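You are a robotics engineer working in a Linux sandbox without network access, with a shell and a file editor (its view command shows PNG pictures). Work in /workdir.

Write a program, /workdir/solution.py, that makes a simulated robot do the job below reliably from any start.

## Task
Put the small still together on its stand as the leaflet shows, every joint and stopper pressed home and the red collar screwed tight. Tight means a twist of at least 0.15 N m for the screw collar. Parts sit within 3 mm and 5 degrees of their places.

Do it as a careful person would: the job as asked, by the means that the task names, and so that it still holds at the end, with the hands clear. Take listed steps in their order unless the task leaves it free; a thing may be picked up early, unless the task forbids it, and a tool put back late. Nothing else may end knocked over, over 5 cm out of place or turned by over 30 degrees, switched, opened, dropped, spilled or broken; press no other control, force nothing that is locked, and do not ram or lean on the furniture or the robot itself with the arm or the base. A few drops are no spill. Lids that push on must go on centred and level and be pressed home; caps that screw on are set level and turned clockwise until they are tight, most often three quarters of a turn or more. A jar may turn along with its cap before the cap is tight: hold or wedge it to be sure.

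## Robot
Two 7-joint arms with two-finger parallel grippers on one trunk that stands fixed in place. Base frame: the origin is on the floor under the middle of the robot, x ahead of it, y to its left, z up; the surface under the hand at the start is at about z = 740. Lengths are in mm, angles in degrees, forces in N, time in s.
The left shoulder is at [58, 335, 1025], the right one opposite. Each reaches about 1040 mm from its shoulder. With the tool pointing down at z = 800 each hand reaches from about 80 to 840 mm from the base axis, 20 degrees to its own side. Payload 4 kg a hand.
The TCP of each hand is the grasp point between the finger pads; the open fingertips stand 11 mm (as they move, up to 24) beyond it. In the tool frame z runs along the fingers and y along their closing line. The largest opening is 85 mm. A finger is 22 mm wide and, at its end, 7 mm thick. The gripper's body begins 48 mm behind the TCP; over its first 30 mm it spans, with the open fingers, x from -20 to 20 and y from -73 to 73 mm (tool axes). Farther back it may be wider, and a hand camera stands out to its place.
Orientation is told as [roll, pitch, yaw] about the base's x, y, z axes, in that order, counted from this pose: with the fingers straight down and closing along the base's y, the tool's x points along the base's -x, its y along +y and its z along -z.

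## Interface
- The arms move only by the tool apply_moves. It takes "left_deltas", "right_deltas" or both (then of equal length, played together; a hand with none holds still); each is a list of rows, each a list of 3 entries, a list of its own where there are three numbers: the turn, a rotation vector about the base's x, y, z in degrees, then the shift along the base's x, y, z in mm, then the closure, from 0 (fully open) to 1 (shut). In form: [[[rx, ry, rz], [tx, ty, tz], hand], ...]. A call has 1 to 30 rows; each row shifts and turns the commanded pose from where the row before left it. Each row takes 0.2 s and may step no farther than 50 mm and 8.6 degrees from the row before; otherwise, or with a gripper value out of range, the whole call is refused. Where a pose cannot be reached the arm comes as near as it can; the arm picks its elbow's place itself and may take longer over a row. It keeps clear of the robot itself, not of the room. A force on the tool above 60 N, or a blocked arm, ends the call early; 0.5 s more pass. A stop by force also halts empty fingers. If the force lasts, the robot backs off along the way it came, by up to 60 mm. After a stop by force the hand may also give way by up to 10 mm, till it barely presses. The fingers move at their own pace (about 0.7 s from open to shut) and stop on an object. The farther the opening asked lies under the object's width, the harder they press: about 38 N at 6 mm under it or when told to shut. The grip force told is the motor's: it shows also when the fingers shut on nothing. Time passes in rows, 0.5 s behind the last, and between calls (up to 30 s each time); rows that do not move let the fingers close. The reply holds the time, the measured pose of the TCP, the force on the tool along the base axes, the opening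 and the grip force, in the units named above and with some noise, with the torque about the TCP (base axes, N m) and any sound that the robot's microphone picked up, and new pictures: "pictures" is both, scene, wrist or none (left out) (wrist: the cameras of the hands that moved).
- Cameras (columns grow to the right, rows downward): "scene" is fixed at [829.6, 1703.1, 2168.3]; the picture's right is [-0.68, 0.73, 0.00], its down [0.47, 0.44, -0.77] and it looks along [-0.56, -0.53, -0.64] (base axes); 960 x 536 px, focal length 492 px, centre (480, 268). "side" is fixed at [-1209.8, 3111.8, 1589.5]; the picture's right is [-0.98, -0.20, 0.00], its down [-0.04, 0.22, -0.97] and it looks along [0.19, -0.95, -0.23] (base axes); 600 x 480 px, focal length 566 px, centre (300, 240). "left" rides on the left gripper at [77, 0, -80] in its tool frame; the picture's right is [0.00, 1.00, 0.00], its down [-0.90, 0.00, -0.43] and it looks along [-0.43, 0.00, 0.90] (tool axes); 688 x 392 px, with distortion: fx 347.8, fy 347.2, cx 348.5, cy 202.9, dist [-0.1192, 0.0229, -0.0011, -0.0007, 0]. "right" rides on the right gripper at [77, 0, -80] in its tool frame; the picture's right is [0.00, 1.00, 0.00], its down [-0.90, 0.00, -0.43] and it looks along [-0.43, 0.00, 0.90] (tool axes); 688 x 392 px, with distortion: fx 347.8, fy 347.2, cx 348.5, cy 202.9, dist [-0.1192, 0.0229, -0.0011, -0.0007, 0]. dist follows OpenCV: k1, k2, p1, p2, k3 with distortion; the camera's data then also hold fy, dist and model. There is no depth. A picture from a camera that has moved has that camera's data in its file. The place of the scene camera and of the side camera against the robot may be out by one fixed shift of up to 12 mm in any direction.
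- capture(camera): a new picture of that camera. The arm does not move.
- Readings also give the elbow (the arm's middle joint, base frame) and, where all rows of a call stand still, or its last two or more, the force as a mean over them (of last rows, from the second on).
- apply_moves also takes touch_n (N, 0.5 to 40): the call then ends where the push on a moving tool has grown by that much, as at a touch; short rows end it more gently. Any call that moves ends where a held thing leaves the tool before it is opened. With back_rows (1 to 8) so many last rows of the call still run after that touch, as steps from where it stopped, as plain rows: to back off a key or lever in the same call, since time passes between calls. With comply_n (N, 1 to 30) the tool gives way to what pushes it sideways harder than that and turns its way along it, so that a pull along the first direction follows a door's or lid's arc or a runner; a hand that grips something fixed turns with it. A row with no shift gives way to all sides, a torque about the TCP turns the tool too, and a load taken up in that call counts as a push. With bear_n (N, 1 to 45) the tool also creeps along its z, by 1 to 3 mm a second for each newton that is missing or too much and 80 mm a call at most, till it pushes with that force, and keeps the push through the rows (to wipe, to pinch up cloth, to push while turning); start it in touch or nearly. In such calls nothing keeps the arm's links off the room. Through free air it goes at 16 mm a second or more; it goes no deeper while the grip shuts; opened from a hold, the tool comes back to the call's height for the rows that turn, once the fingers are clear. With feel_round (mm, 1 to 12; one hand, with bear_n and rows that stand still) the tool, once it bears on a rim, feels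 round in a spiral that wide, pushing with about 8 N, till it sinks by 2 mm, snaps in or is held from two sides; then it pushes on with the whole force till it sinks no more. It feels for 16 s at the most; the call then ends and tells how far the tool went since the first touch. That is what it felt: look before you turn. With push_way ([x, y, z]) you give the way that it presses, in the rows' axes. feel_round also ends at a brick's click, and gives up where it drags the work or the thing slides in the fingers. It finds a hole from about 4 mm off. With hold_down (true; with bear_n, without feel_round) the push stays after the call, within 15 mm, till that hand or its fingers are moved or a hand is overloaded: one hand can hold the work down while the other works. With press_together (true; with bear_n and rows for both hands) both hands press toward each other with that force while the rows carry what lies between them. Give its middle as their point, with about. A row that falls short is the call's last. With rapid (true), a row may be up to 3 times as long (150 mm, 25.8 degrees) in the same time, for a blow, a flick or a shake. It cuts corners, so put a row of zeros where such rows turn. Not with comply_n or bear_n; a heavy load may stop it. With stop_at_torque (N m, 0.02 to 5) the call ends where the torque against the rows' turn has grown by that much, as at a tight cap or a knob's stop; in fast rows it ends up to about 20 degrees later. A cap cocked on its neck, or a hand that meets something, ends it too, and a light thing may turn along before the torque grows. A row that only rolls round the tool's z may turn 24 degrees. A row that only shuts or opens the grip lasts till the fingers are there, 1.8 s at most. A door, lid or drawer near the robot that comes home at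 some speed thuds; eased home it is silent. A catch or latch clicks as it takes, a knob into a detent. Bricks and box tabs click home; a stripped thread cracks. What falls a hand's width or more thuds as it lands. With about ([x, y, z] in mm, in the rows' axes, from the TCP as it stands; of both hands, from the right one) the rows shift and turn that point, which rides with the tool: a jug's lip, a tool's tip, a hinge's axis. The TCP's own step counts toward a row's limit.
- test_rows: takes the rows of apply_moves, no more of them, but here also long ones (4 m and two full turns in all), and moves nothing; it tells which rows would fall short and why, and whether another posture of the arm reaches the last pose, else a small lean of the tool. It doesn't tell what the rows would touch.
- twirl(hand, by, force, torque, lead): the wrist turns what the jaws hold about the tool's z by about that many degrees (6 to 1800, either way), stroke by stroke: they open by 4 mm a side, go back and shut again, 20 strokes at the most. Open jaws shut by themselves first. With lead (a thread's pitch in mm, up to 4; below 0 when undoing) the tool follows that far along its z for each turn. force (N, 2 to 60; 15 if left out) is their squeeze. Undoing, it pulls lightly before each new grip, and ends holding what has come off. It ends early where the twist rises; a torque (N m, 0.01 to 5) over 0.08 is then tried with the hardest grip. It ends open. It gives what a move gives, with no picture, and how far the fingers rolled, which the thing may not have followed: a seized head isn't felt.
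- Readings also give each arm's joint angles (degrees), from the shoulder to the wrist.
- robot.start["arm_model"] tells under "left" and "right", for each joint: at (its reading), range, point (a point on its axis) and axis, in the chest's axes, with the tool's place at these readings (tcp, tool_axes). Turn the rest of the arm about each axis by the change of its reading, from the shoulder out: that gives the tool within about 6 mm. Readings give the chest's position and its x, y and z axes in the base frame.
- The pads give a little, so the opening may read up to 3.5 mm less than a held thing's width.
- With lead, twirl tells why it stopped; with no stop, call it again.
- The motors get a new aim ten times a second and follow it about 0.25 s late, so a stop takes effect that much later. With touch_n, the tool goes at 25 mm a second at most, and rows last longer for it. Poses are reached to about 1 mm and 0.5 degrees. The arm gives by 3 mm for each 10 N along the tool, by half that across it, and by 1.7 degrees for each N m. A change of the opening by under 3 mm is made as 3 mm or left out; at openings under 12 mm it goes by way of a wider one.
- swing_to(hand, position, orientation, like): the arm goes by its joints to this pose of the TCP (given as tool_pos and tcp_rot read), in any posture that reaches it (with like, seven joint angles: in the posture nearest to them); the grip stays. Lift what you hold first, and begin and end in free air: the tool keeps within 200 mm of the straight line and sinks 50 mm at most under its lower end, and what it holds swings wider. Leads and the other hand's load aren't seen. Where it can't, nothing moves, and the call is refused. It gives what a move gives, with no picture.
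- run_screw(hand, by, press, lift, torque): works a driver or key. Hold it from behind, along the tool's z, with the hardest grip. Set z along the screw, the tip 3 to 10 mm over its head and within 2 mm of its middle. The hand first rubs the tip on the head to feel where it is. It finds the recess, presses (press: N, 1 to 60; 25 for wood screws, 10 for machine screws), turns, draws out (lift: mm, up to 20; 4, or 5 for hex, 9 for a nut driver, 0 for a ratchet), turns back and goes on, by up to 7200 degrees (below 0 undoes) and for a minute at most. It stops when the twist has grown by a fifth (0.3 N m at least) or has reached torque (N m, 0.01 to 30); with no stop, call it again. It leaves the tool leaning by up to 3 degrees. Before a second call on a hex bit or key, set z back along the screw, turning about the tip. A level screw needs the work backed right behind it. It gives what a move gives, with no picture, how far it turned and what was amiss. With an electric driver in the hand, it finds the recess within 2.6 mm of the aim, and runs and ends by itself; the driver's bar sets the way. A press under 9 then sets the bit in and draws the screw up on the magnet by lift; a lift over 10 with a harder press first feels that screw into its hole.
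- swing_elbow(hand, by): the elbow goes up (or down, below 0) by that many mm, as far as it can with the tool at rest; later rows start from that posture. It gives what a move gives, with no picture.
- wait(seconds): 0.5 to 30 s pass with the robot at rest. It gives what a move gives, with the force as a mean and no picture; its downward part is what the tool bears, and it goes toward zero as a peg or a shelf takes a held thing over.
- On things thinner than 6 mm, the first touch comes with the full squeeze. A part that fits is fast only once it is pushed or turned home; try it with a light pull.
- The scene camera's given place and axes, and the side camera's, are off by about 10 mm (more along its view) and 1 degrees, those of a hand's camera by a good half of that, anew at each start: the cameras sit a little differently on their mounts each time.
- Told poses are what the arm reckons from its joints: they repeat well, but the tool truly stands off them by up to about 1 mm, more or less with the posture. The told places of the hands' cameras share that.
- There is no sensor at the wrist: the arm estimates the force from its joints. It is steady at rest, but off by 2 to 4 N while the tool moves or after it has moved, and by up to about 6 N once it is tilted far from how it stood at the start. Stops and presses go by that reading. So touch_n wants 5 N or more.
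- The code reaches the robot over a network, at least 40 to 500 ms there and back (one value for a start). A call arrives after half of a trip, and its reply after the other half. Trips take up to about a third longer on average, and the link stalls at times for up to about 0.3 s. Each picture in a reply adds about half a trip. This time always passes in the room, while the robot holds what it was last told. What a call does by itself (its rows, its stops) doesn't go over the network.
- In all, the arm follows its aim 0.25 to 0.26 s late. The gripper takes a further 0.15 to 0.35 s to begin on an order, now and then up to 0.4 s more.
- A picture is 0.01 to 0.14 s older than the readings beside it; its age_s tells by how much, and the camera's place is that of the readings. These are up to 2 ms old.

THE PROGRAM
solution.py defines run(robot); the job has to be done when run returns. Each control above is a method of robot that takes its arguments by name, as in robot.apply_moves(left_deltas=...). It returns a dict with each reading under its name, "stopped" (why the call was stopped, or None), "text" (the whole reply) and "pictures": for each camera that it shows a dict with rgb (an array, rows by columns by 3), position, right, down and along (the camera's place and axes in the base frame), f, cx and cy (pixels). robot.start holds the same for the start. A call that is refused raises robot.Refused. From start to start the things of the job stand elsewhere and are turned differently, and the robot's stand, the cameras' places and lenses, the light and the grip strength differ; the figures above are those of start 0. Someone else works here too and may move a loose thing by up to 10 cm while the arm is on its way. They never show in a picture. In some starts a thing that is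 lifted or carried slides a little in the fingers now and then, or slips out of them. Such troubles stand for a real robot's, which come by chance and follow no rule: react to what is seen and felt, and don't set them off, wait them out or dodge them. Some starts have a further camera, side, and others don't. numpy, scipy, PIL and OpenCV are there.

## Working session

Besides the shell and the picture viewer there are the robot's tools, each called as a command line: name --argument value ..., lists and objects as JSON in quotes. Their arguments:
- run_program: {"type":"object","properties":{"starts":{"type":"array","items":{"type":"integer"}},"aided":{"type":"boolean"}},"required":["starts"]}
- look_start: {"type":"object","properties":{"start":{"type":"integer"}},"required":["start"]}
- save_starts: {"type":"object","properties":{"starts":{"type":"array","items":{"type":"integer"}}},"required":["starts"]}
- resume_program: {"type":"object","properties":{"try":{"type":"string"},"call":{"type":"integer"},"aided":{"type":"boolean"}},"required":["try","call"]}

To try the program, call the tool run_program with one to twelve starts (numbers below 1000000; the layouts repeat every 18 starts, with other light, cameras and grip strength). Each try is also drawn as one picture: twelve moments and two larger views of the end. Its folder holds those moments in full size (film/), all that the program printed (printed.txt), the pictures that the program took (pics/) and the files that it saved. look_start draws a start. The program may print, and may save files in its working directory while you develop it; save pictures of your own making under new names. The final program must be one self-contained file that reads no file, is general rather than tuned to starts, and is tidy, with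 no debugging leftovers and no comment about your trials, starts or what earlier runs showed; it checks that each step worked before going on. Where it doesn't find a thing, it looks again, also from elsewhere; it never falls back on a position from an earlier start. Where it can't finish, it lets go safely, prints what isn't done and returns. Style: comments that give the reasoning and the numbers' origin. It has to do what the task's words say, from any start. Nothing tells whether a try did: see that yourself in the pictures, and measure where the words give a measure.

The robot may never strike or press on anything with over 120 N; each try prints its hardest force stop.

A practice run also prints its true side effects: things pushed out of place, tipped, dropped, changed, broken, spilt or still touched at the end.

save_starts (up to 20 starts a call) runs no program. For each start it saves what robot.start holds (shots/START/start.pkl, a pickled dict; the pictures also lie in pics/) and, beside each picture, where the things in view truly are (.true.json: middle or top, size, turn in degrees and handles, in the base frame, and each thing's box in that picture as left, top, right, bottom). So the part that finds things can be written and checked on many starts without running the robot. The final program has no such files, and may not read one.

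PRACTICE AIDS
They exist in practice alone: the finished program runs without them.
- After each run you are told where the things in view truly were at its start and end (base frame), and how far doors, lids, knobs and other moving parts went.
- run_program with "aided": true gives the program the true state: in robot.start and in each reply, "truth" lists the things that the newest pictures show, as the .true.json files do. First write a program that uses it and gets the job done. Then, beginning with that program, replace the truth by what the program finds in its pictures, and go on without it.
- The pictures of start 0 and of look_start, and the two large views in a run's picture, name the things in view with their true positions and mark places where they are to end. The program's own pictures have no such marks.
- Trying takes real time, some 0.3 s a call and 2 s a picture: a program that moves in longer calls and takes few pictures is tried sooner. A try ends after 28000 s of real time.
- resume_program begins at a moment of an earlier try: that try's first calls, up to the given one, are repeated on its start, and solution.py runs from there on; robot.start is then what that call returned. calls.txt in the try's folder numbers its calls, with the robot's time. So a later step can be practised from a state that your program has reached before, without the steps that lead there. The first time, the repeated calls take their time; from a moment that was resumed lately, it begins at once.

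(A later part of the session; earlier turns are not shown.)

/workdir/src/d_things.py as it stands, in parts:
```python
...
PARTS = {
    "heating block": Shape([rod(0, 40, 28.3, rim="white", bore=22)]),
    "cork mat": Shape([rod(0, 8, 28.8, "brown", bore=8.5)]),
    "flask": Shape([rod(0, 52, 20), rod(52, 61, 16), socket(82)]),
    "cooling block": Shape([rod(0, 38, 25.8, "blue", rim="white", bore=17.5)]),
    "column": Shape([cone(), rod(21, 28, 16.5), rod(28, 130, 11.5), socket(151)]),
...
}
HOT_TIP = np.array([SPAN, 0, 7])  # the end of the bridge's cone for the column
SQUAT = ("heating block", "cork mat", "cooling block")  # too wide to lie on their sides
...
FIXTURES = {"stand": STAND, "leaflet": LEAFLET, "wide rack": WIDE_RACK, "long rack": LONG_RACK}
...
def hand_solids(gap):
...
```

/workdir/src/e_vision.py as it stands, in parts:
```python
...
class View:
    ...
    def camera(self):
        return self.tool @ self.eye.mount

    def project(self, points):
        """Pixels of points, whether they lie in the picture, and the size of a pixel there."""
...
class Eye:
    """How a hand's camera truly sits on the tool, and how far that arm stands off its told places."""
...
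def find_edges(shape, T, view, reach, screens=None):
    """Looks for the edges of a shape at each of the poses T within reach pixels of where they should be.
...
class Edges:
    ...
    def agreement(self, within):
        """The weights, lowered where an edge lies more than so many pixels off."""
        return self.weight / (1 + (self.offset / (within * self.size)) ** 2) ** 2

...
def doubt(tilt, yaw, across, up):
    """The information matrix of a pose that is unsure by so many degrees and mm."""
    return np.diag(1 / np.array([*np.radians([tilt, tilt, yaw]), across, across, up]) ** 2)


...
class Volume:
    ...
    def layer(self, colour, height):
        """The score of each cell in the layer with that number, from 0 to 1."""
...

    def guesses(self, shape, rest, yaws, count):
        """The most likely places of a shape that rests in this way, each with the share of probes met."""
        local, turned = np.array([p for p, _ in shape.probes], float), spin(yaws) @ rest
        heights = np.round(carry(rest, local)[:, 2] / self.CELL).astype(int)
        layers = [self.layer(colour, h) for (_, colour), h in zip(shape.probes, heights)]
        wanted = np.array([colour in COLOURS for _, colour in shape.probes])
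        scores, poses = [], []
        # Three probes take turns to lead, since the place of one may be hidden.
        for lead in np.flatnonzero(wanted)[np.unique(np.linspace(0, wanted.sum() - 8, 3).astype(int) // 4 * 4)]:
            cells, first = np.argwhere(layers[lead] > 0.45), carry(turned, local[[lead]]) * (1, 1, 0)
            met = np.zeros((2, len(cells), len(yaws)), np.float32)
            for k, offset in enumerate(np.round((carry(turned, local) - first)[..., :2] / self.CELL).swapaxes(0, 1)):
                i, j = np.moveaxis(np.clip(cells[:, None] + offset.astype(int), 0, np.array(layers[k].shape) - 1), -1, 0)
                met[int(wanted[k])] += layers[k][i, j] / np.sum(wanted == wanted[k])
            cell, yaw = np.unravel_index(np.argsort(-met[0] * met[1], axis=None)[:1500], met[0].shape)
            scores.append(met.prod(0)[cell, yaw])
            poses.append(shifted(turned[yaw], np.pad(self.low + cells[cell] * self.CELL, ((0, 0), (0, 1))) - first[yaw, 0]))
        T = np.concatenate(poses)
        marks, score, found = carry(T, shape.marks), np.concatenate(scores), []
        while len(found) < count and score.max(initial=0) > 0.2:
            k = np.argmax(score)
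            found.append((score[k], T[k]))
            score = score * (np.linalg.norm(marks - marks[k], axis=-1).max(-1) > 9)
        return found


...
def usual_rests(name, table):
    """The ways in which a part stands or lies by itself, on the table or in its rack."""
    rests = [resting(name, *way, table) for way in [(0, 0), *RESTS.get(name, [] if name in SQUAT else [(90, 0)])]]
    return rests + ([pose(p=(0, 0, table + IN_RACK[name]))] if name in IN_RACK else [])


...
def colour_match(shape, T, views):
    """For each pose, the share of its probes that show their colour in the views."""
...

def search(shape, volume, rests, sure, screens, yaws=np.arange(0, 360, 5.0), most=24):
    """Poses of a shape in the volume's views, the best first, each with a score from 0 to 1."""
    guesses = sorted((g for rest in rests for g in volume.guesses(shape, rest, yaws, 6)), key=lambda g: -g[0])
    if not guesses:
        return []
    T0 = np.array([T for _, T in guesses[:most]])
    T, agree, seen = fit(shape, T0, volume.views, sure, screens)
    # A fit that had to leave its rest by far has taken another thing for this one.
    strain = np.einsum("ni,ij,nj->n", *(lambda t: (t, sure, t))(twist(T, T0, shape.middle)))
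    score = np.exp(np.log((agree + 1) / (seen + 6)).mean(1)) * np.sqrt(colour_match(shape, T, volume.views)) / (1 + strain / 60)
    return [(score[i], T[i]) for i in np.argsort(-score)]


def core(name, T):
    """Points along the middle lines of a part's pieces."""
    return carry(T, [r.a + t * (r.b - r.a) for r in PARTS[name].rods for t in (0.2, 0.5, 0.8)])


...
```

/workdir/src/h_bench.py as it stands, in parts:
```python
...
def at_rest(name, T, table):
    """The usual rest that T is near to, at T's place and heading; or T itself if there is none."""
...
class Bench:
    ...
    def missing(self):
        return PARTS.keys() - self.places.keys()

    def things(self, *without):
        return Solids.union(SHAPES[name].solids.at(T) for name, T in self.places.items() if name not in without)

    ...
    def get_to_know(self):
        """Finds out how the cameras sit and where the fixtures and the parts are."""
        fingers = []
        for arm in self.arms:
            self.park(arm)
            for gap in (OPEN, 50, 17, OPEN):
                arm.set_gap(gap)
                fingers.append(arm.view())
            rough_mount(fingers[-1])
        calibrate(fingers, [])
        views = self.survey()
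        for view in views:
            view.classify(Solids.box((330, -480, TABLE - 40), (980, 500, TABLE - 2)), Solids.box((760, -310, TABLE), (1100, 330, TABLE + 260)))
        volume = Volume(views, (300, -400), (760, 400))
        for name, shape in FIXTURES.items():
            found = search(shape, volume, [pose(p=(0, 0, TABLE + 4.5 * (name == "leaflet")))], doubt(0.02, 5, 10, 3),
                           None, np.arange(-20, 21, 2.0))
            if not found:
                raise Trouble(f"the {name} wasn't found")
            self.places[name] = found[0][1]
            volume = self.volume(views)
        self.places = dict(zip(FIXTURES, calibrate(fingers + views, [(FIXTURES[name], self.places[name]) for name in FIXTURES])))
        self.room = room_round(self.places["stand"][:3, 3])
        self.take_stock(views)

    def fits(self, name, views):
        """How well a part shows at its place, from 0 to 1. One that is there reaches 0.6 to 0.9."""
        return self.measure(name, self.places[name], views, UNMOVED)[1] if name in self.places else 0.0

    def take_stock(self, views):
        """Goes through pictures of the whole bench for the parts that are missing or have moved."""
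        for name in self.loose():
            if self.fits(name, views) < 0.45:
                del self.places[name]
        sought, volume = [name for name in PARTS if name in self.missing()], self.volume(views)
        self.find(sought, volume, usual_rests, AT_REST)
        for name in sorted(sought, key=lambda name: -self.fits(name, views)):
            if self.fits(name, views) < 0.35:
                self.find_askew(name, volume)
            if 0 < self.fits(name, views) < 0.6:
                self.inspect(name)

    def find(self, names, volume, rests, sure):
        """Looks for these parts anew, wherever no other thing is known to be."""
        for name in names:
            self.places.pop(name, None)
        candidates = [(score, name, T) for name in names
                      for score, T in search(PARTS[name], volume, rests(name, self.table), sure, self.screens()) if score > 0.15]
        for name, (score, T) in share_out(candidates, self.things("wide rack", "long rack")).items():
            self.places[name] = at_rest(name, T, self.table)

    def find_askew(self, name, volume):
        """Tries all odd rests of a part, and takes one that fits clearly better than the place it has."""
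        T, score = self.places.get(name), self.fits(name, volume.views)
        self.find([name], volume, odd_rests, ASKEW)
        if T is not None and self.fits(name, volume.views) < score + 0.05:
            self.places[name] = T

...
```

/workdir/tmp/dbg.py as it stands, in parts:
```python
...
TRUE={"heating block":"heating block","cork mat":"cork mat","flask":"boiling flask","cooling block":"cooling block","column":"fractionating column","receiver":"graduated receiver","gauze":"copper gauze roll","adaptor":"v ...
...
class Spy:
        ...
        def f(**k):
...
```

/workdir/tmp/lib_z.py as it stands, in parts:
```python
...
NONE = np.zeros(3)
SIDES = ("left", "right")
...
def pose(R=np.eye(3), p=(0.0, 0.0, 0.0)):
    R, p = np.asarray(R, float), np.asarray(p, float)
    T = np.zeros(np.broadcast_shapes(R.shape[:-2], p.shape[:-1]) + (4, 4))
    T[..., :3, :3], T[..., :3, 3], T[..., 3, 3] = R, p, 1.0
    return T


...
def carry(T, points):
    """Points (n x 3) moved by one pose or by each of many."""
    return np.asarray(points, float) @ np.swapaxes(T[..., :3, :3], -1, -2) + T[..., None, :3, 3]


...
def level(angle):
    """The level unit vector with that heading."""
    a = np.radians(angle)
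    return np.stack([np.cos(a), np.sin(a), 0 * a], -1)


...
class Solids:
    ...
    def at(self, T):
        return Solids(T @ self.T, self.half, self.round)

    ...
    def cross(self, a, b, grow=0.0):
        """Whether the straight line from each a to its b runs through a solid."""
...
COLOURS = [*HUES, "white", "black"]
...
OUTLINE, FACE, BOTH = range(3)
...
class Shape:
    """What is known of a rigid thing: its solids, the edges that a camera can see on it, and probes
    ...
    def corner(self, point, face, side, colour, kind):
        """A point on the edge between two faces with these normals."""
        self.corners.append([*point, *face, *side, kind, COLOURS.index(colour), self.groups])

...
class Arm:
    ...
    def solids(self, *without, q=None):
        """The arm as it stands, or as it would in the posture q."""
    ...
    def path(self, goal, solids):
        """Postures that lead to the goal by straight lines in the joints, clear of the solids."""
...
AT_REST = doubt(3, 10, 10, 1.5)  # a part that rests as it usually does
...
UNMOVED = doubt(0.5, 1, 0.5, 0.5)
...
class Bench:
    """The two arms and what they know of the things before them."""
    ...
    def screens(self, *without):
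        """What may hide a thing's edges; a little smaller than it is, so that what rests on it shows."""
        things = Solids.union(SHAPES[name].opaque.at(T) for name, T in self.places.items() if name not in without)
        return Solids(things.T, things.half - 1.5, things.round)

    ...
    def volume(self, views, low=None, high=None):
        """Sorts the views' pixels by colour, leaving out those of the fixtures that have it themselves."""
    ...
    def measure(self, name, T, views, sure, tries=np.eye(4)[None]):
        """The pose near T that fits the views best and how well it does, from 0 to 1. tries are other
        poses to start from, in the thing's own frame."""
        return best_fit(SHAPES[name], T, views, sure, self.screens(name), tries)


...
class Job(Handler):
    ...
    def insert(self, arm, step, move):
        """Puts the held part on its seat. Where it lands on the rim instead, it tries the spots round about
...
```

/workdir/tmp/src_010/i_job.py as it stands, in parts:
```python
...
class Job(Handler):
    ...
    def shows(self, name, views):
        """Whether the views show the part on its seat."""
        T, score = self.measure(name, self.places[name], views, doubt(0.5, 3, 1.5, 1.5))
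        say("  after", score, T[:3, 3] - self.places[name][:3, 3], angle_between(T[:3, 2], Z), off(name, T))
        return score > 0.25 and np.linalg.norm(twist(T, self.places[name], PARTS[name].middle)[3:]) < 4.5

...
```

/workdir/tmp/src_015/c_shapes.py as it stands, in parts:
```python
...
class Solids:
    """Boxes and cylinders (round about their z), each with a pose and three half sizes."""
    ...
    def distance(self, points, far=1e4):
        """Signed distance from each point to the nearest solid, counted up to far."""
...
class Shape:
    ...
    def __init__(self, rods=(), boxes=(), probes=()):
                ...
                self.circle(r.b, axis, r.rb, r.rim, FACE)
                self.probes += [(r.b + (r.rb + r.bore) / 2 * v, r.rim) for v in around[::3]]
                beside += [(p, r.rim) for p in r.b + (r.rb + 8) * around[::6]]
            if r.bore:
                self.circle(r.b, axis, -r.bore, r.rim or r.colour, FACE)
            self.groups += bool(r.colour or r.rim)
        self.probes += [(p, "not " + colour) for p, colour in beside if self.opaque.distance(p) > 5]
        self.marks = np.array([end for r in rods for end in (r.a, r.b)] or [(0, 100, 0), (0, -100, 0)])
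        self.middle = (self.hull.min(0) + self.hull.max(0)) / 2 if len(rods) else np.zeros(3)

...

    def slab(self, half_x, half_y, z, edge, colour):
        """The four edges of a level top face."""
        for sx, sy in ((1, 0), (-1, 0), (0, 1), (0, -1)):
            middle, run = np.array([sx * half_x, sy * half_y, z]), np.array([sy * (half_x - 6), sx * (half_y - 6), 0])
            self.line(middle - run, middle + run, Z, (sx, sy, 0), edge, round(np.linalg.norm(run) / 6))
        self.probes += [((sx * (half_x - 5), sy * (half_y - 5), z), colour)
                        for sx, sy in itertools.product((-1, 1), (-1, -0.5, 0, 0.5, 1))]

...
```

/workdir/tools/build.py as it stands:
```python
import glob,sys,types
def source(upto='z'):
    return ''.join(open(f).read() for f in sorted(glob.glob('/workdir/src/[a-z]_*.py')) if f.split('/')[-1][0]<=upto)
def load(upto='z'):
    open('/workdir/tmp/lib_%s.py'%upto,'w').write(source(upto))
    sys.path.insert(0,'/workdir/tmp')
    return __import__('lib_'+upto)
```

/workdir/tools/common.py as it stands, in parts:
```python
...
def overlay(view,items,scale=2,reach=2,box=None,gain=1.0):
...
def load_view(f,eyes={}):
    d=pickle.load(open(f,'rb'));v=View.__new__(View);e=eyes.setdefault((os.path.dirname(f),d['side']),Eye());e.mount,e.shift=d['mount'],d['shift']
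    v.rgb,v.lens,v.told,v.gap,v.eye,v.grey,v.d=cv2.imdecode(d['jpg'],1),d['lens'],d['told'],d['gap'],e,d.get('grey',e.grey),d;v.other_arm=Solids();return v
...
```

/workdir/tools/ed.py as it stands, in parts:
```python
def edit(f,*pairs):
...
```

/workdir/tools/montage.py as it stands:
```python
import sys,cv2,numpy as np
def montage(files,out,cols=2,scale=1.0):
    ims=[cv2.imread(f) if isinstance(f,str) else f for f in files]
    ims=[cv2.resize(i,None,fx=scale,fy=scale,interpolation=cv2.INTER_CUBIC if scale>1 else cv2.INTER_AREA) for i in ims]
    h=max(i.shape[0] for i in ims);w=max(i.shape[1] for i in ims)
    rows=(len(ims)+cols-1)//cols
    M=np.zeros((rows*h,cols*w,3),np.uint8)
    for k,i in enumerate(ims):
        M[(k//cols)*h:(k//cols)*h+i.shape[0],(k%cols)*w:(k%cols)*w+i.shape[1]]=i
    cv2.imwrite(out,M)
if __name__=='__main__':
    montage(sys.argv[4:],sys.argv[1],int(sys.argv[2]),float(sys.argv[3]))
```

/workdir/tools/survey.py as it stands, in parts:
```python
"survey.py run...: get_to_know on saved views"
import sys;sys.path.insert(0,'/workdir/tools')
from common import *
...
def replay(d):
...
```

```bash
cd /workdir && cat > tmp/fl.py <<'EOF'
import sys;sys.path.insert(0,'/workdir/tools')
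from survey import *
for d in sys.argv[1:]:
    b,V,TR=replay('runs/'+d)
    pickle.dump((b.places,[(v.eye.mount,v.eye.shift) for v in V]),open('tmp/b_%s.pkl'%d,'wb'))
    c=np.array(TR[TRUE['flask']]['centre']);print(d,TR[TRUE['flask']])
    T=pose(p=(c[0],c[1],740))
    ims=[]
    b.places.pop('flask',None)
    for v in V:
        uv,ins,_=v.project(c[None])
        if ins[0]:
            ims.append(overlay(v,[],3,box=(c+[0,0,20],70,330)))
            ims.append(overlay(v,[(PARTS['flask'],T)],3,box=(c+[0,0,20],70,330)))
    print('true fit',b.measure('flask',T,V,UNMOVED)[1],colour_match(PARTS['flask'],T[None],V))
    vol=b.volume(V)
    for rest in usual_rests('flask',b.table):
        print([(round(float(s),2),t[:3,3].round().tolist()) for s,t in vol.guesses(PARTS['flask'],rest,np.arange(0,360,5.0),12)])
    print([(round(float(s),2),t[:3,3].round().tolist()) for s,t in search(PARTS['flask'],vol,usual_rests('flask',b.table),AT_REST,b.screens())])
    montage(ims,'tmp/m_%s.png'%d,4)
EOF
timeout 300 python tmp/fl.py 015_start21 015_start32
```

```text
015_start21 {'name': 'boiling flask', 'centre': [488.0, 244.0, 781.0], 'size': [40.0, 40.0, 82.0], 'yaw': 95.0, 'tilt': 0, 'foot_top_z': [740.0, 822.0]}
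true fit 0.7751817254183867 [0.6]
[(0.57, [492.0, -25.0, 740.0]), (0.55, [628.0, -569.0, 740.0]), (0.54, [574.0, -420.0, 740.0]), (0.52, [611.0, -561.0, 740.0]), (0.51, [618.0, -570.0, 740.0]), (0.5, [593.0, -560.0, 740.0]), (0.47, [642.0, -534.0, 740.0]), (0.47, [585.0, -554.0, 740.0]), (0.46, [503.0, -21.0, 740.0]), (0.45, [628.0, -533.0, 740.0]), (0.44, [603.0, -553.0, 740.0]), (0.44, [482.0, -23.0, 740.0])]
[(0.7, [336.0, -101.0, 760.0]), (0.69, [792.0, 463.0, 760.0]), (0.68, [846.0, 400.0, 760.0]), (0.66, [831.0, 353.0, 760.0]), (0.66, [360.0, -105.0, 760.0]), (0.65, [802.0, 459.0, 760.0]), (0.65, [764.0, 467.0, 760.0]), (0.64, [347.0, -245.0, 760.0]), (0.64, [814.0, 341.0, 760.0]), (0.64, [842.0, 379.0, 760.0]), (0.63, [389.0, -119.0, 760.0]), (0.63, [842.0, 414.0, 760.0])]
[(0.61, [838.0, 366.0, 755.0]), (0.44, [333.0, -104.0, 758.0]), (0.39, [796.0, 462.0, 762.0]), (0.39, [337.0, -104.0, 758.0]), (0.38, [804.0, 459.0, 761.0]), (0.34, [843.0, 382.0, 760.0]), (0.3, [628.0, -568.0, 740.0]), (0.3, [571.0, -425.0, 731.0]), (0.18, [592.0, -563.0, 738.0]), (0.14, [613.0, -567.0, 740.0]), (0.11, [610.0, -563.0, 740.0]), (0.08, [510.0, -25.0, 740.0])]
015_start32 {'name': 'boiling flask', 'centre': [413.0, 256.0, 781.0], 'size': [40.0, 40.0, 82.0], 'yaw': -100.0, 'tilt': 0, 'foot_top_z': [740.0, 822.0]}
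true fit 0.7741751683629366 [0.54]
[(0.51, [502.0, -536.0, 740.0]), (0.51, [496.0, -527.0, 740.0]), (0.49, [410.0, 259.0, 740.0]), (0.49, [493.0, -517.0, 740.0]), (0.4, [412.0, 248.0, 740.0]), (0.37, [490.0, -539.0, 740.0]), (0.37, [750.0, -281.0, 740.0]), (0.37, [673.0, -48.0, 740.0]), (0.37, [504.0, 116.0, 740.0]), (0.37, [744.0, -31.0, 740.0]), (0.37, [507.0, -527.0, 740.0]), (0.37, [498.0, -510.0, 740.0])]
[(0.68, [640.0, 321.0, 760.0]), (0.68, [721.0, 254.0, 760.0]), (0.68, [737.0, 260.0, 760.0]), (0.68, [785.0, 315.0, 760.0]), (0.64, [646.0, 301.0, 760.0]), (0.64, [770.0, 279.0, 760.0]), (0.64, [782.0, 305.0, 760.0]), (0.64, [784.0, 332.0, 760.0]), (0.63, [761.0, 272.0, 760.0]), (0.63, [466.0, -128.0, 760.0]), (0.62, [412.0, -84.0, 760.0]), (0.62, [447.0, -95.0, 760.0])]
[(0.74, [500.0, -531.0, 739.0]), (0.67, [412.0, 255.0, 739.0]), (0.48, [499.0, -529.0, 740.0]), (0.45, [784.0, 319.0, 763.0]), (0.44, [718.0, 256.0, 759.0]), (0.37, [642.0, 332.0, 754.0]), (0.36, [733.0, 257.0, 760.0]), (0.33, [413.0, 251.0, 741.0]), (0.32, [494.0, -517.0, 740.0]), (0.26, [770.0, 280.0, 758.0]), (0.24, [646.0, 304.0, 758.0]), (0.04, [487.0, -541.0, 740.0])]
```

View /workdir/tmp/m_015_start21.png

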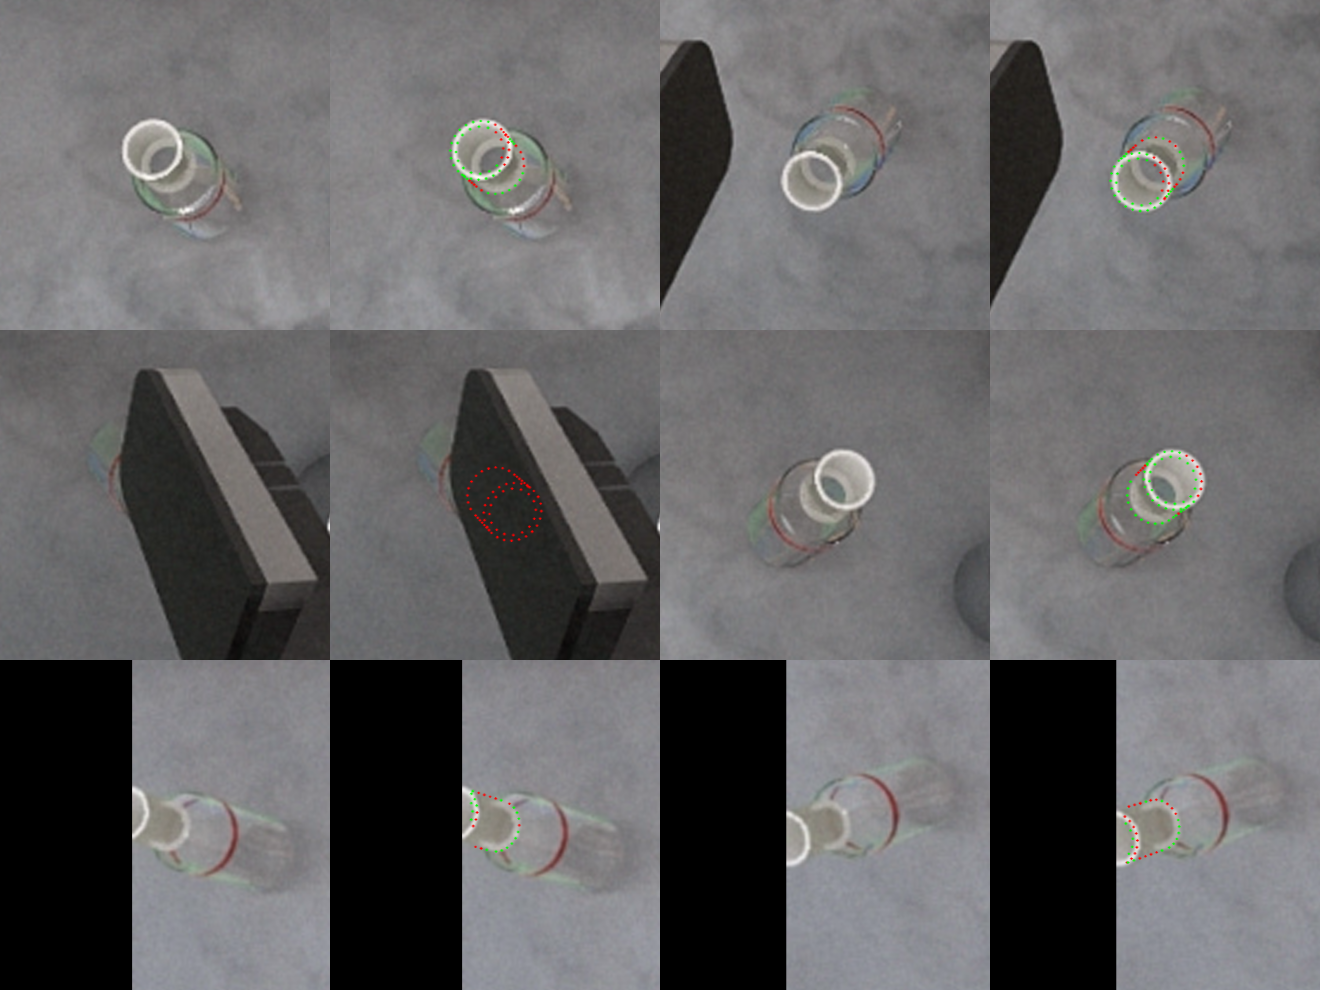

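View /workdir/tmp/m_015_start32.png

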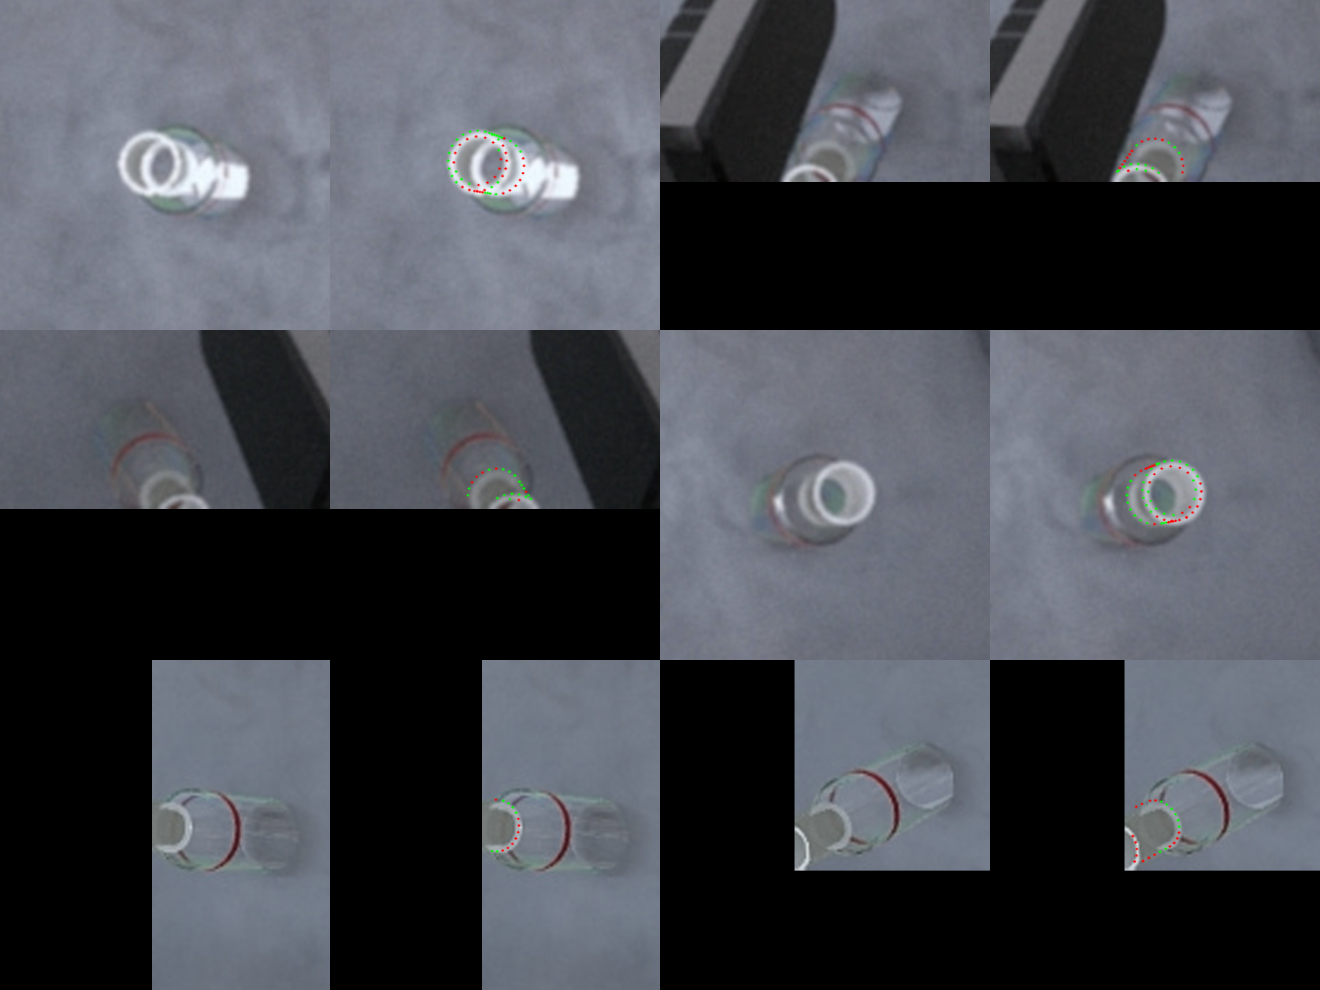

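```bash
cd /workdir && cat > tmp/allsurv.py <<'EOF'
import sys;sys.path.insert(0,'/workdir/tools')
from survey import *
for d in sys.argv[1:]:
    try: b,V,TR=replay(d)
    except Exception as e: print(d,repr(e));continue
    pickle.dump((b.places,[(v.eye.mount,v.eye.shift,v.grey) for v in V],TR),open('tmp/b_%s.pkl'%d[5:],'wb'))
    print(d,flush=True)
EOF
ls -d runs/01[0-5]* | tr '\n' ' '; ls runs/012* -d; 
(timeout 560 python tmp/allsurv.py $(ls -d runs/015* | head -6) > tmp/a1.txt &  timeout 560 python tmp/allsurv.py $(ls -d runs/015* | tail -6) > tmp/a2.txt; wait); cat tmp/a1.txt tmp/a2.txt
```

```text
runs/010_start0 runs/010_start12 runs/010_start13 runs/010_start8 runs/011_start0 runs/012_start0 runs/013_start0 runs/014_start0 runs/015_start19 runs/015_start20 runs/015_start21 runs/015_start25 runs/015_start26 runs/015_start27 runs/015_start28 runs/015_start31 runs/015_start32 runs/015_start33 runs/015_start34 runs/015_start35 runs/012_start0
runs/015_start19
runs/015_start20
runs/015_start21
runs/015_start25
runs/015_start26
runs/015_start27
runs/015_start28
runs/015_start31
runs/015_start32
runs/015_start33
runs/015_start34
runs/015_start35
```

```bash
cd /workdir && (timeout 400 python tmp/allsurv.py runs/010_start0 runs/010_start12 > tmp/a1.txt &  timeout 400 python tmp/allsurv.py runs/010_start13 runs/010_start8 > tmp/a2.txt; wait); cat tmp/a1.txt tmp/a2.txt
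cat >> tools/common.py <<'EOF'
def load_survey(run):
    "calibrated survey views of a run, the places found, and the truth"
    places,E,TR=pickle.load(open('/workdir/tmp/b_%s.pkl'%run,'rb'))
    V=[load_view(f,{}) for f in sorted(glob.glob('/workdir/runs/'+run+'/v*.pkl'))[8:8+len(E)]];eyes={k:Eye() for k in SIDES}
    for v,(m,s,g) in zip(V,E): v.eye=eyes[v.d['side']];v.eye.mount,v.eye.shift,v.eye.grey,v.grey=m,s,g,g
    b=Bench.__new__(Bench);b.places=dict(places);b.fitted=[];b.weak=[];b.inspect=lambda n:b.weak.append(n)
    return b,V,TR
SURVEYS=sorted(f[15:-4] for f in glob.glob('/workdir/tmp/b_0*.pkl'))
EOF
cat > tmp/ring.py <<'EOF'
import sys;sys.path.insert(0,'/workdir/tools')
from common import *
ims=[]
for run in SURVEYS:
    b,V,TR=load_survey(run)
    out=[]
    for name in ('flask','receiver'):
        t=TR[TRUE[name]];c=np.array(t['centre'])
        vs=sorted([v for v in V if v.project(c[None])[1][0]],key=lambda v:np.linalg.norm(v.camera[:3,3]-c))
        vs=[v for v in vs if not hand_solids(85).at(v.tool).cross(c,v.camera[:3,3],grow=10)]
        out.append((name,c.round(),t['tilt'],len(vs)))
        if run[:3]=='015' and int(run[9:])%2: ims+=[overlay(v,[],3,box=(c,60,220)) for v in (vs+vs)[:3]]
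    print(run,out)
montage(ims[:36],'tmp/m.png',6)
EOF
timeout 300 python tmp/ring.py
```

```text
runs/010_start0
runs/010_start12
runs/010_start13
runs/010_start8
010_start0 [('flask', array([394.,  89., 781.]), 0, 3), ('receiver', array([ 448., -227.,  774.]), 0, 3)]
010_start12 [('flask', array([626., 184., 781.]), 0, 3), ('receiver', array([ 890., -291.,  774.]), 0, 2)]
010_start13 [('flask', array([419.,   6., 781.]), 0, 4), ('receiver', array([ 440., -288.,  774.]), 0, 2)]
010_start8 [('flask', array([732., 297., 781.]), 0, 3), ('receiver', array([ 672., -451.,  774.]), 0, 3)]
015_start19 [('flask', array([480., 345., 781.]), 0, 2), ('receiver', array([703., -63., 774.]), 0, 3)]
015_start20 [('flask', array([722., 237., 781.]), 0, 4), ('receiver', array([ 834., -290.,  774.]), 0, 4)]
015_start21 [('flask', array([488., 244., 781.]), 0, 5), ('receiver', array([ 573., -423.,  774.]), 0, 4)]
015_start25 [('flask', array([568., 511., 781.]), 0, 3), ('receiver', array([ 582., -161.,  774.]), 0, 6)]
015_start26 [('flask', array([732., 297., 781.]), 0, 3), ('receiver', array([ 672., -451.,  774.]), 0, 2)]
015_start27 [('flask', array([554., 156., 781.]), 0, 5), ('receiver', array([ 431., -290.,  774.]), 0, 2)]
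015_start28 [('flask', array([663., -51., 781.]), 0, 3), ('receiver', array([ 460., -487.,  774.]), 0, 2)]
015_start31 [('flask', array([419.,   6., 781.]), 0, 4), ('receiver', array([ 440., -288.,  774.]), 0, 2)]
015_start32 [('flask', array([413., 256., 781.]), 0, 3), ('receiver', array([ 503., -535.,  774.]), 0, 3)]
015_start33 [('flask', array([733.,   7., 781.]), 0, 5), ('receiver', array([ 696., -147.,  774.]), 0, 4)]
015_start34 [('flask', array([593., 389., 781.]), 0, 4), ('receiver', array([460.,  62., 774.]), 0, 4)]
015_start35 [('flask', array([540., 362., 781.]), 0, 3), ('receiver', array([ 876., -380.,  774.]), 0, 2)]
```

View /workdir/tmp/m.png

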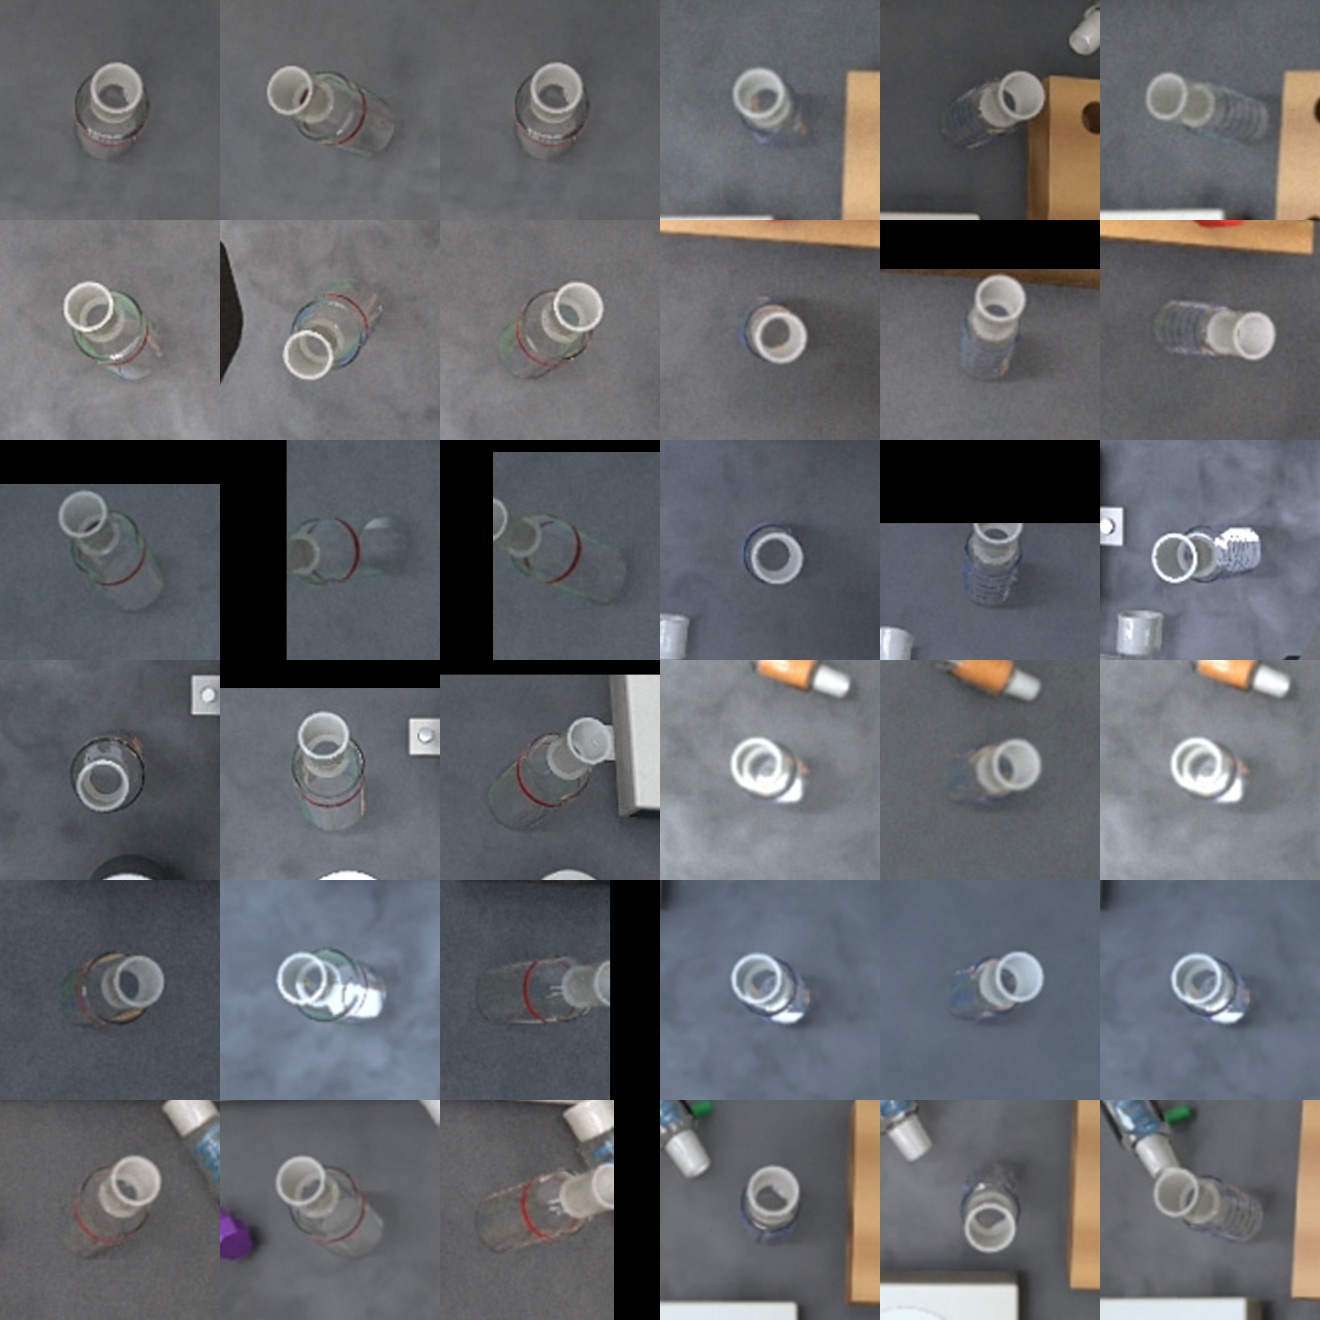

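```bash
cd /workdir && cat > tmp/ring2.py <<'EOF'
import sys;sys.path.insert(0,'/workdir/tools')
from common import *
S=[load_survey(r) for r in SURVEYS]
for sgn in (1,-1):
  for z in np.arange(30,46,1.0):
    sh=Shape()
    for v in level(np.arange(0,360,12.0)): sh.corner(20*v+z*Z,v,sgn*Z,'red',FACE)
    sh.groups=1;a=n=0;o=[]
    for b,V,TR in S:
        c=np.array(TR[TRUE['flask']]['centre']);T=pose(p=(c[0],c[1],740))
        for v in V:
            e=find_edges(sh,T[None],v,2,hand_solids(85).at(v.tool));a+=e.agreement(2).sum();n+=e.shows.sum();o+=list(e.offset[e.weight>0.5])
    print(sgn,z,round(a/n,2),n,np.median(o).round(2) if o else '')
EOF
timeout 300 python tmp/ring2.py
```

```text
1 30.0 0.0 457 
1 31.0 0.0 454 
1 32.0 0.0 450 
1 33.0 0.0 447 
1 34.0 0.0 448 
1 35.0 0.0 445 
1 36.0 0.0 443 2.57
1 37.0 0.0 440 2.52
1 38.0 0.01 439 2.32
1 39.0 0.04 435 2.23
1 40.0 0.09 431 2.14
1 41.0 0.16 431 1.81
1 42.0 0.25 431 1.31
1 43.0 0.32 434 0.85
1 44.0 0.36 432 0.16
1 45.0 0.34 429 -0.42
-1 30.0 0.01 457 -2.57
-1 31.0 0.01 454 -2.37
-1 32.0 0.03 450 -2.13
-1 33.0 0.05 447 -1.92
-1 34.0 0.09 448 -1.77
-1 35.0 0.15 445 -1.73
-1 36.0 0.24 443 -1.72
-1 37.0 0.33 440 -1.1
-1 38.0 0.4 439 -0.65
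-1 39.0 0.42 435 0.04
-1 40.0 0.38 431 0.74
-1 41.0 0.29 431 1.32
-1 42.0 0.19 431 1.62
-1 43.0 0.11 434 2.01
-1 44.0 0.05 432 2.27
-1 45.0 0.02 429 2.35
```

```bash
cd /workdir && PYTHONPATH=tools python - <<'EOF'
from ed import edit
edit('src/c_shapes.py',
'''    def slab(self''','''    def band(self, low, high, radius, colour):
        """A ring painted round the z axis."""
        for v, (z, side) in itertools.product(level(np.arange(0, 360, 12.0)), ((low, -Z), (high, Z))):
            self.corner(radius * v + z * Z, v, side, colour, FACE)
        self.groups += 1

    def slab(self''')
edit('src/d_things.py',
'''HOT_TIP =''','''PARTS["flask"].band(39.5, 43.5, 20, "red")  # this tells it from the receiver
HOT_TIP =''')
edit('src/e_vision.py',
'''    def guesses(self, shape, rest, yaws, count):
        """The most likely places of a shape that rests in this way, each with the share of probes met."""''',
'''    def guesses(self, shape, rest, yaws, taken, count=8):
        """The most likely places of a shape that rests in this way and doesn't run through what is taken,
        each with the share of probes met."""''',
'''        marks, score, found = carry(T, shape.marks), np.concatenate(scores), []
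''','''        marks, found = carry(T, shape.marks), []
        score = np.concatenate(scores) * (taken.distance(carry(T, shape.core), 1).min(1) > -4)
''',
'''def search(shape, volume, rests, sure, screens, yaws=np.arange(0, 360, 5.0), most=24):''',
'''def search(shape, volume, rests, sure, screens=None, taken=Solids(), yaws=np.arange(0, 360, 5.0), most=24):''',
'''volume.guesses(shape, rest, yaws, 6)''','''volume.guesses(shape, rest, yaws, taken)''',
('def core(name, T):',None),
'''def share_out(candidates):
    """Picks from these triples of score, name and pose one for each part, so that no two run through each
    other and the sum of the scores is highest. The frosted joints of all glass parts look alike, so a
    part that explains more of them counts for more."""
    worth = np.array([score * (1 + 0.3 * PARTS[name].groups) for score, name, _ in candidates])
    clash = np.array([[name == other for _, other, _ in candidates] for _, name, _ in candidates])
    cores = [carry(T, PARTS[name].core) for _, name, T in candidates]
    for row, (_, name, T) in zip(clash, candidates):
        depth = PARTS[name].solids.at(T).distance(np.concatenate(cores), 1)
        row |= np.minimum.reduceat(depth, np.cumsum([0, *map(len, cores[:-1])])) < -2
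    clash, order = clash | clash.T, list(np.argsort(-worth))

    def greedy(order):
        chosen, free = [], np.ones(len(worth), bool)
        for k in order:
            if free[k]:
                chosen, free = [*chosen, k], free & ~clash[k]
        return chosen
    best = greedy(order)
    # Each candidate in turn is given the first choice.
    for k in order:
        best = max(best, greedy([k, *best, *order]), key=lambda chosen: worth[chosen].sum())
    return [candidates[k] for k in best]
''')
edit('src/c_shapes.py',
'''        self.middle = (self.hull''','''        self.core = np.array([r.a + t * (r.b - r.a) for r in rods for t in (0.2, 0.5, 0.8)] or [NONE])
        self.middle = (self.hull''')
edit('src/h_bench.py',
'''doubt(0.02, 5, 10, 3),
                           None, np.arange(-20, 21, 2.0))''','''doubt(0.02, 5, 10, 3),
                           yaws=np.arange(-20, 21, 2.0))''',
'''        for name in sorted(sought, key=lambda name: -self.fits(name, views)):
            if self.fits(name, views) < 0.35:
                self.find_askew(name, volume)
''','''        for name in sorted(sought, key=lambda name: -self.fits(name, views)):
            # With the other parts known, the search isn't led astray by them.
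            if self.fits(name, views) < 0.6:
                self.find([name], volume, usual_rests, AT_REST)
            if self.fits(name, views) < 0.35:
                self.find_askew(name, volume)
''',
('''        candidates = [(score, name, T) for name in names''','''    def find_askew'''),
'''        taken = self.things("wide rack", "long rack")
        candidates = [(score, name, T) for name in names
                      for score, T in search(PARTS[name], volume, rests(name, self.table), sure, self.screens(), taken)
                      if score > 0.15 and taken.distance(carry(T, PARTS[name].core)).min() > -2]
        for _, name, T in share_out(candidates) if candidates else ():
            self.places[name] = at_rest(name, T, self.table)

''')
EOF
cat > tools/stock.py <<'EOF'
import sys;sys.path.insert(0,'/workdir/tools')
from common import *
for run in (sys.argv[1:] if sys.argv[1][0]=='0' and len(sys.argv[1])>3 else SURVEYS[int(sys.argv[1])::2]):
    t=time.time();b,V,TR=load_survey(run);b.places={k:b.places[k] for k in FIXTURES};b.take_stock(V)
    E={n:carry(b.places[n],[PARTS[n].middle])[0]-TR[TRUE[n]]['centre'] for n in PARTS if n in b.places and TRUE[n] in TR}
    print(run,'bad',{n:(E[n].round().tolist(),round(float(b.fits(n,V)),2)) for n in E if np.linalg.norm(E[n])>3.5},'missing',b.missing() or '','weak',{n:round(float(b.fits(n,V)),2) for n in b.weak},'flask %.2f'%b.fits('flask',V),'%ds'%(time.time()-t),flush=True)
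EOF
(timeout 560 python tools/stock.py 0 > tmp/a1.txt 2>&1 &  timeout 560 python tools/stock.py 1 > tmp/a2.txt 2>&1; wait); cat tmp/a1.txt tmp/a2.txt
```

```text
010_start0 bad {'gauze': ([-1.0, 1.0, -4.0], 0.64)} missing  weak {'condenser': 0.55} flask 0.75 14s
010_start13 bad {'cooling block': ([-2.0, 2.0, 3.0], 0.8), 'gauze': ([-1.0, 1.0, -4.0], 0.71)} missing  weak {'condenser': 0.59} flask 0.72 15s
015_start19 bad {} missing  weak {} flask 0.81 13s
015_start21 bad {} missing {'flask'} weak {} flask 0.00 14s
015_start26 bad {} missing  weak {'gauze': 0.51} flask 0.71 14s
015_start28 bad {} missing  weak {} flask 0.71 13s
015_start32 bad {'gauze': ([-1.0, -0.0, -4.0], 0.68)} missing  weak {} flask 0.72 13s
015_start34 bad {} missing  weak {'drying tube': 0.72} flask 0.72 57s
Traceback (most recent call last):
  File "/workdir/tools/stock.py", line 2, in <module>
    from common import *
  File "/workdir/tools/common.py", line 8, in <module>
    np.set_printoptions(precision=2,suppress=True,linewidth=190)
    ^^
NameError: name 'np' is not defined
```

```bash
cd /workdir && cat tools/build.py; cat > tmp/fl.py <<'EOF'
import sys;sys.path.insert(0,'/workdir/tools')
from common import *
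b,V,TR=load_survey('015_start21')
c=np.array(TR[TRUE['flask']]['centre']);T=pose(p=(c[0],c[1],740))
b.places.pop('flask')
vol=b.volume(V)
for p,col in PARTS['flask'].probes:
    w=carry(T,[p])[0];h=int(round(w[2]/4));L=vol.layer(col,h);i,j=np.round((w[:2]-vol.low)/4).astype(int)
    print(col,np.round(p),L[i,j].round(2),L[i-1:i+2,j-1:j+2].max().round(2))
ims=[]
for v in V:
    if v.project(c[None])[1][0]:
        ims.append(overlay(v,[],3,box=(c+[0,0,20],70,250)))
        r=v.rgb;v.rgb=np.dstack([(v.classes>>COLOURS.index('white')&1)*255,(v.unknown>>COLOURS.index('white')&1)*255,0*v.classes]).astype(np.uint8)
        ims.append(overlay(v,[],3,box=(c+[0,0,20],70,250)))
montage(ims,'tmp/m.png',4)
EOF
timeout 300 python tmp/fl.py
```

```text
import glob,sys,types
def source(upto='z'):
    return ''.join(open(f).read() for f in sorted(glob.glob('/workdir/src/[a-z]_*.py')) if f.split('/')[-1][0]<=upto)
def load(upto='z'):
    open('/workdir/tmp/lib_%s.py'%upto,'w').write(source(upto))
    sys.path.insert(0,'/workdir/tmp')
    return __import__('lib_'+upto)
white [ 8.  6. 81.] 0.64 0.68
white [-6.  8. 81.] 0.49 0.66
white [-8. -6. 81.] 0.42 0.66
white [ 6. -8. 81.] 0.66 0.68
white [ 8.  6. 67.] 0.39 0.53
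white [-6.  8. 67.] 0.32 0.54
white [-8. -6. 67.] 0.37 0.39
white [ 6. -8. 67.] 0.37 0.39
not white [16. 12. 82.] 0.97 0.97
not white [-12.  16.  82.] 0.75 0.93
not white [-16. -12.  82.] 0.88 0.97
not white [ 12. -16.  82.] 0.89 0.98
not white [ 0.  0. 51.] 0.6 0.81
not white [ 0.  0. 91.] 0.57 0.57
```

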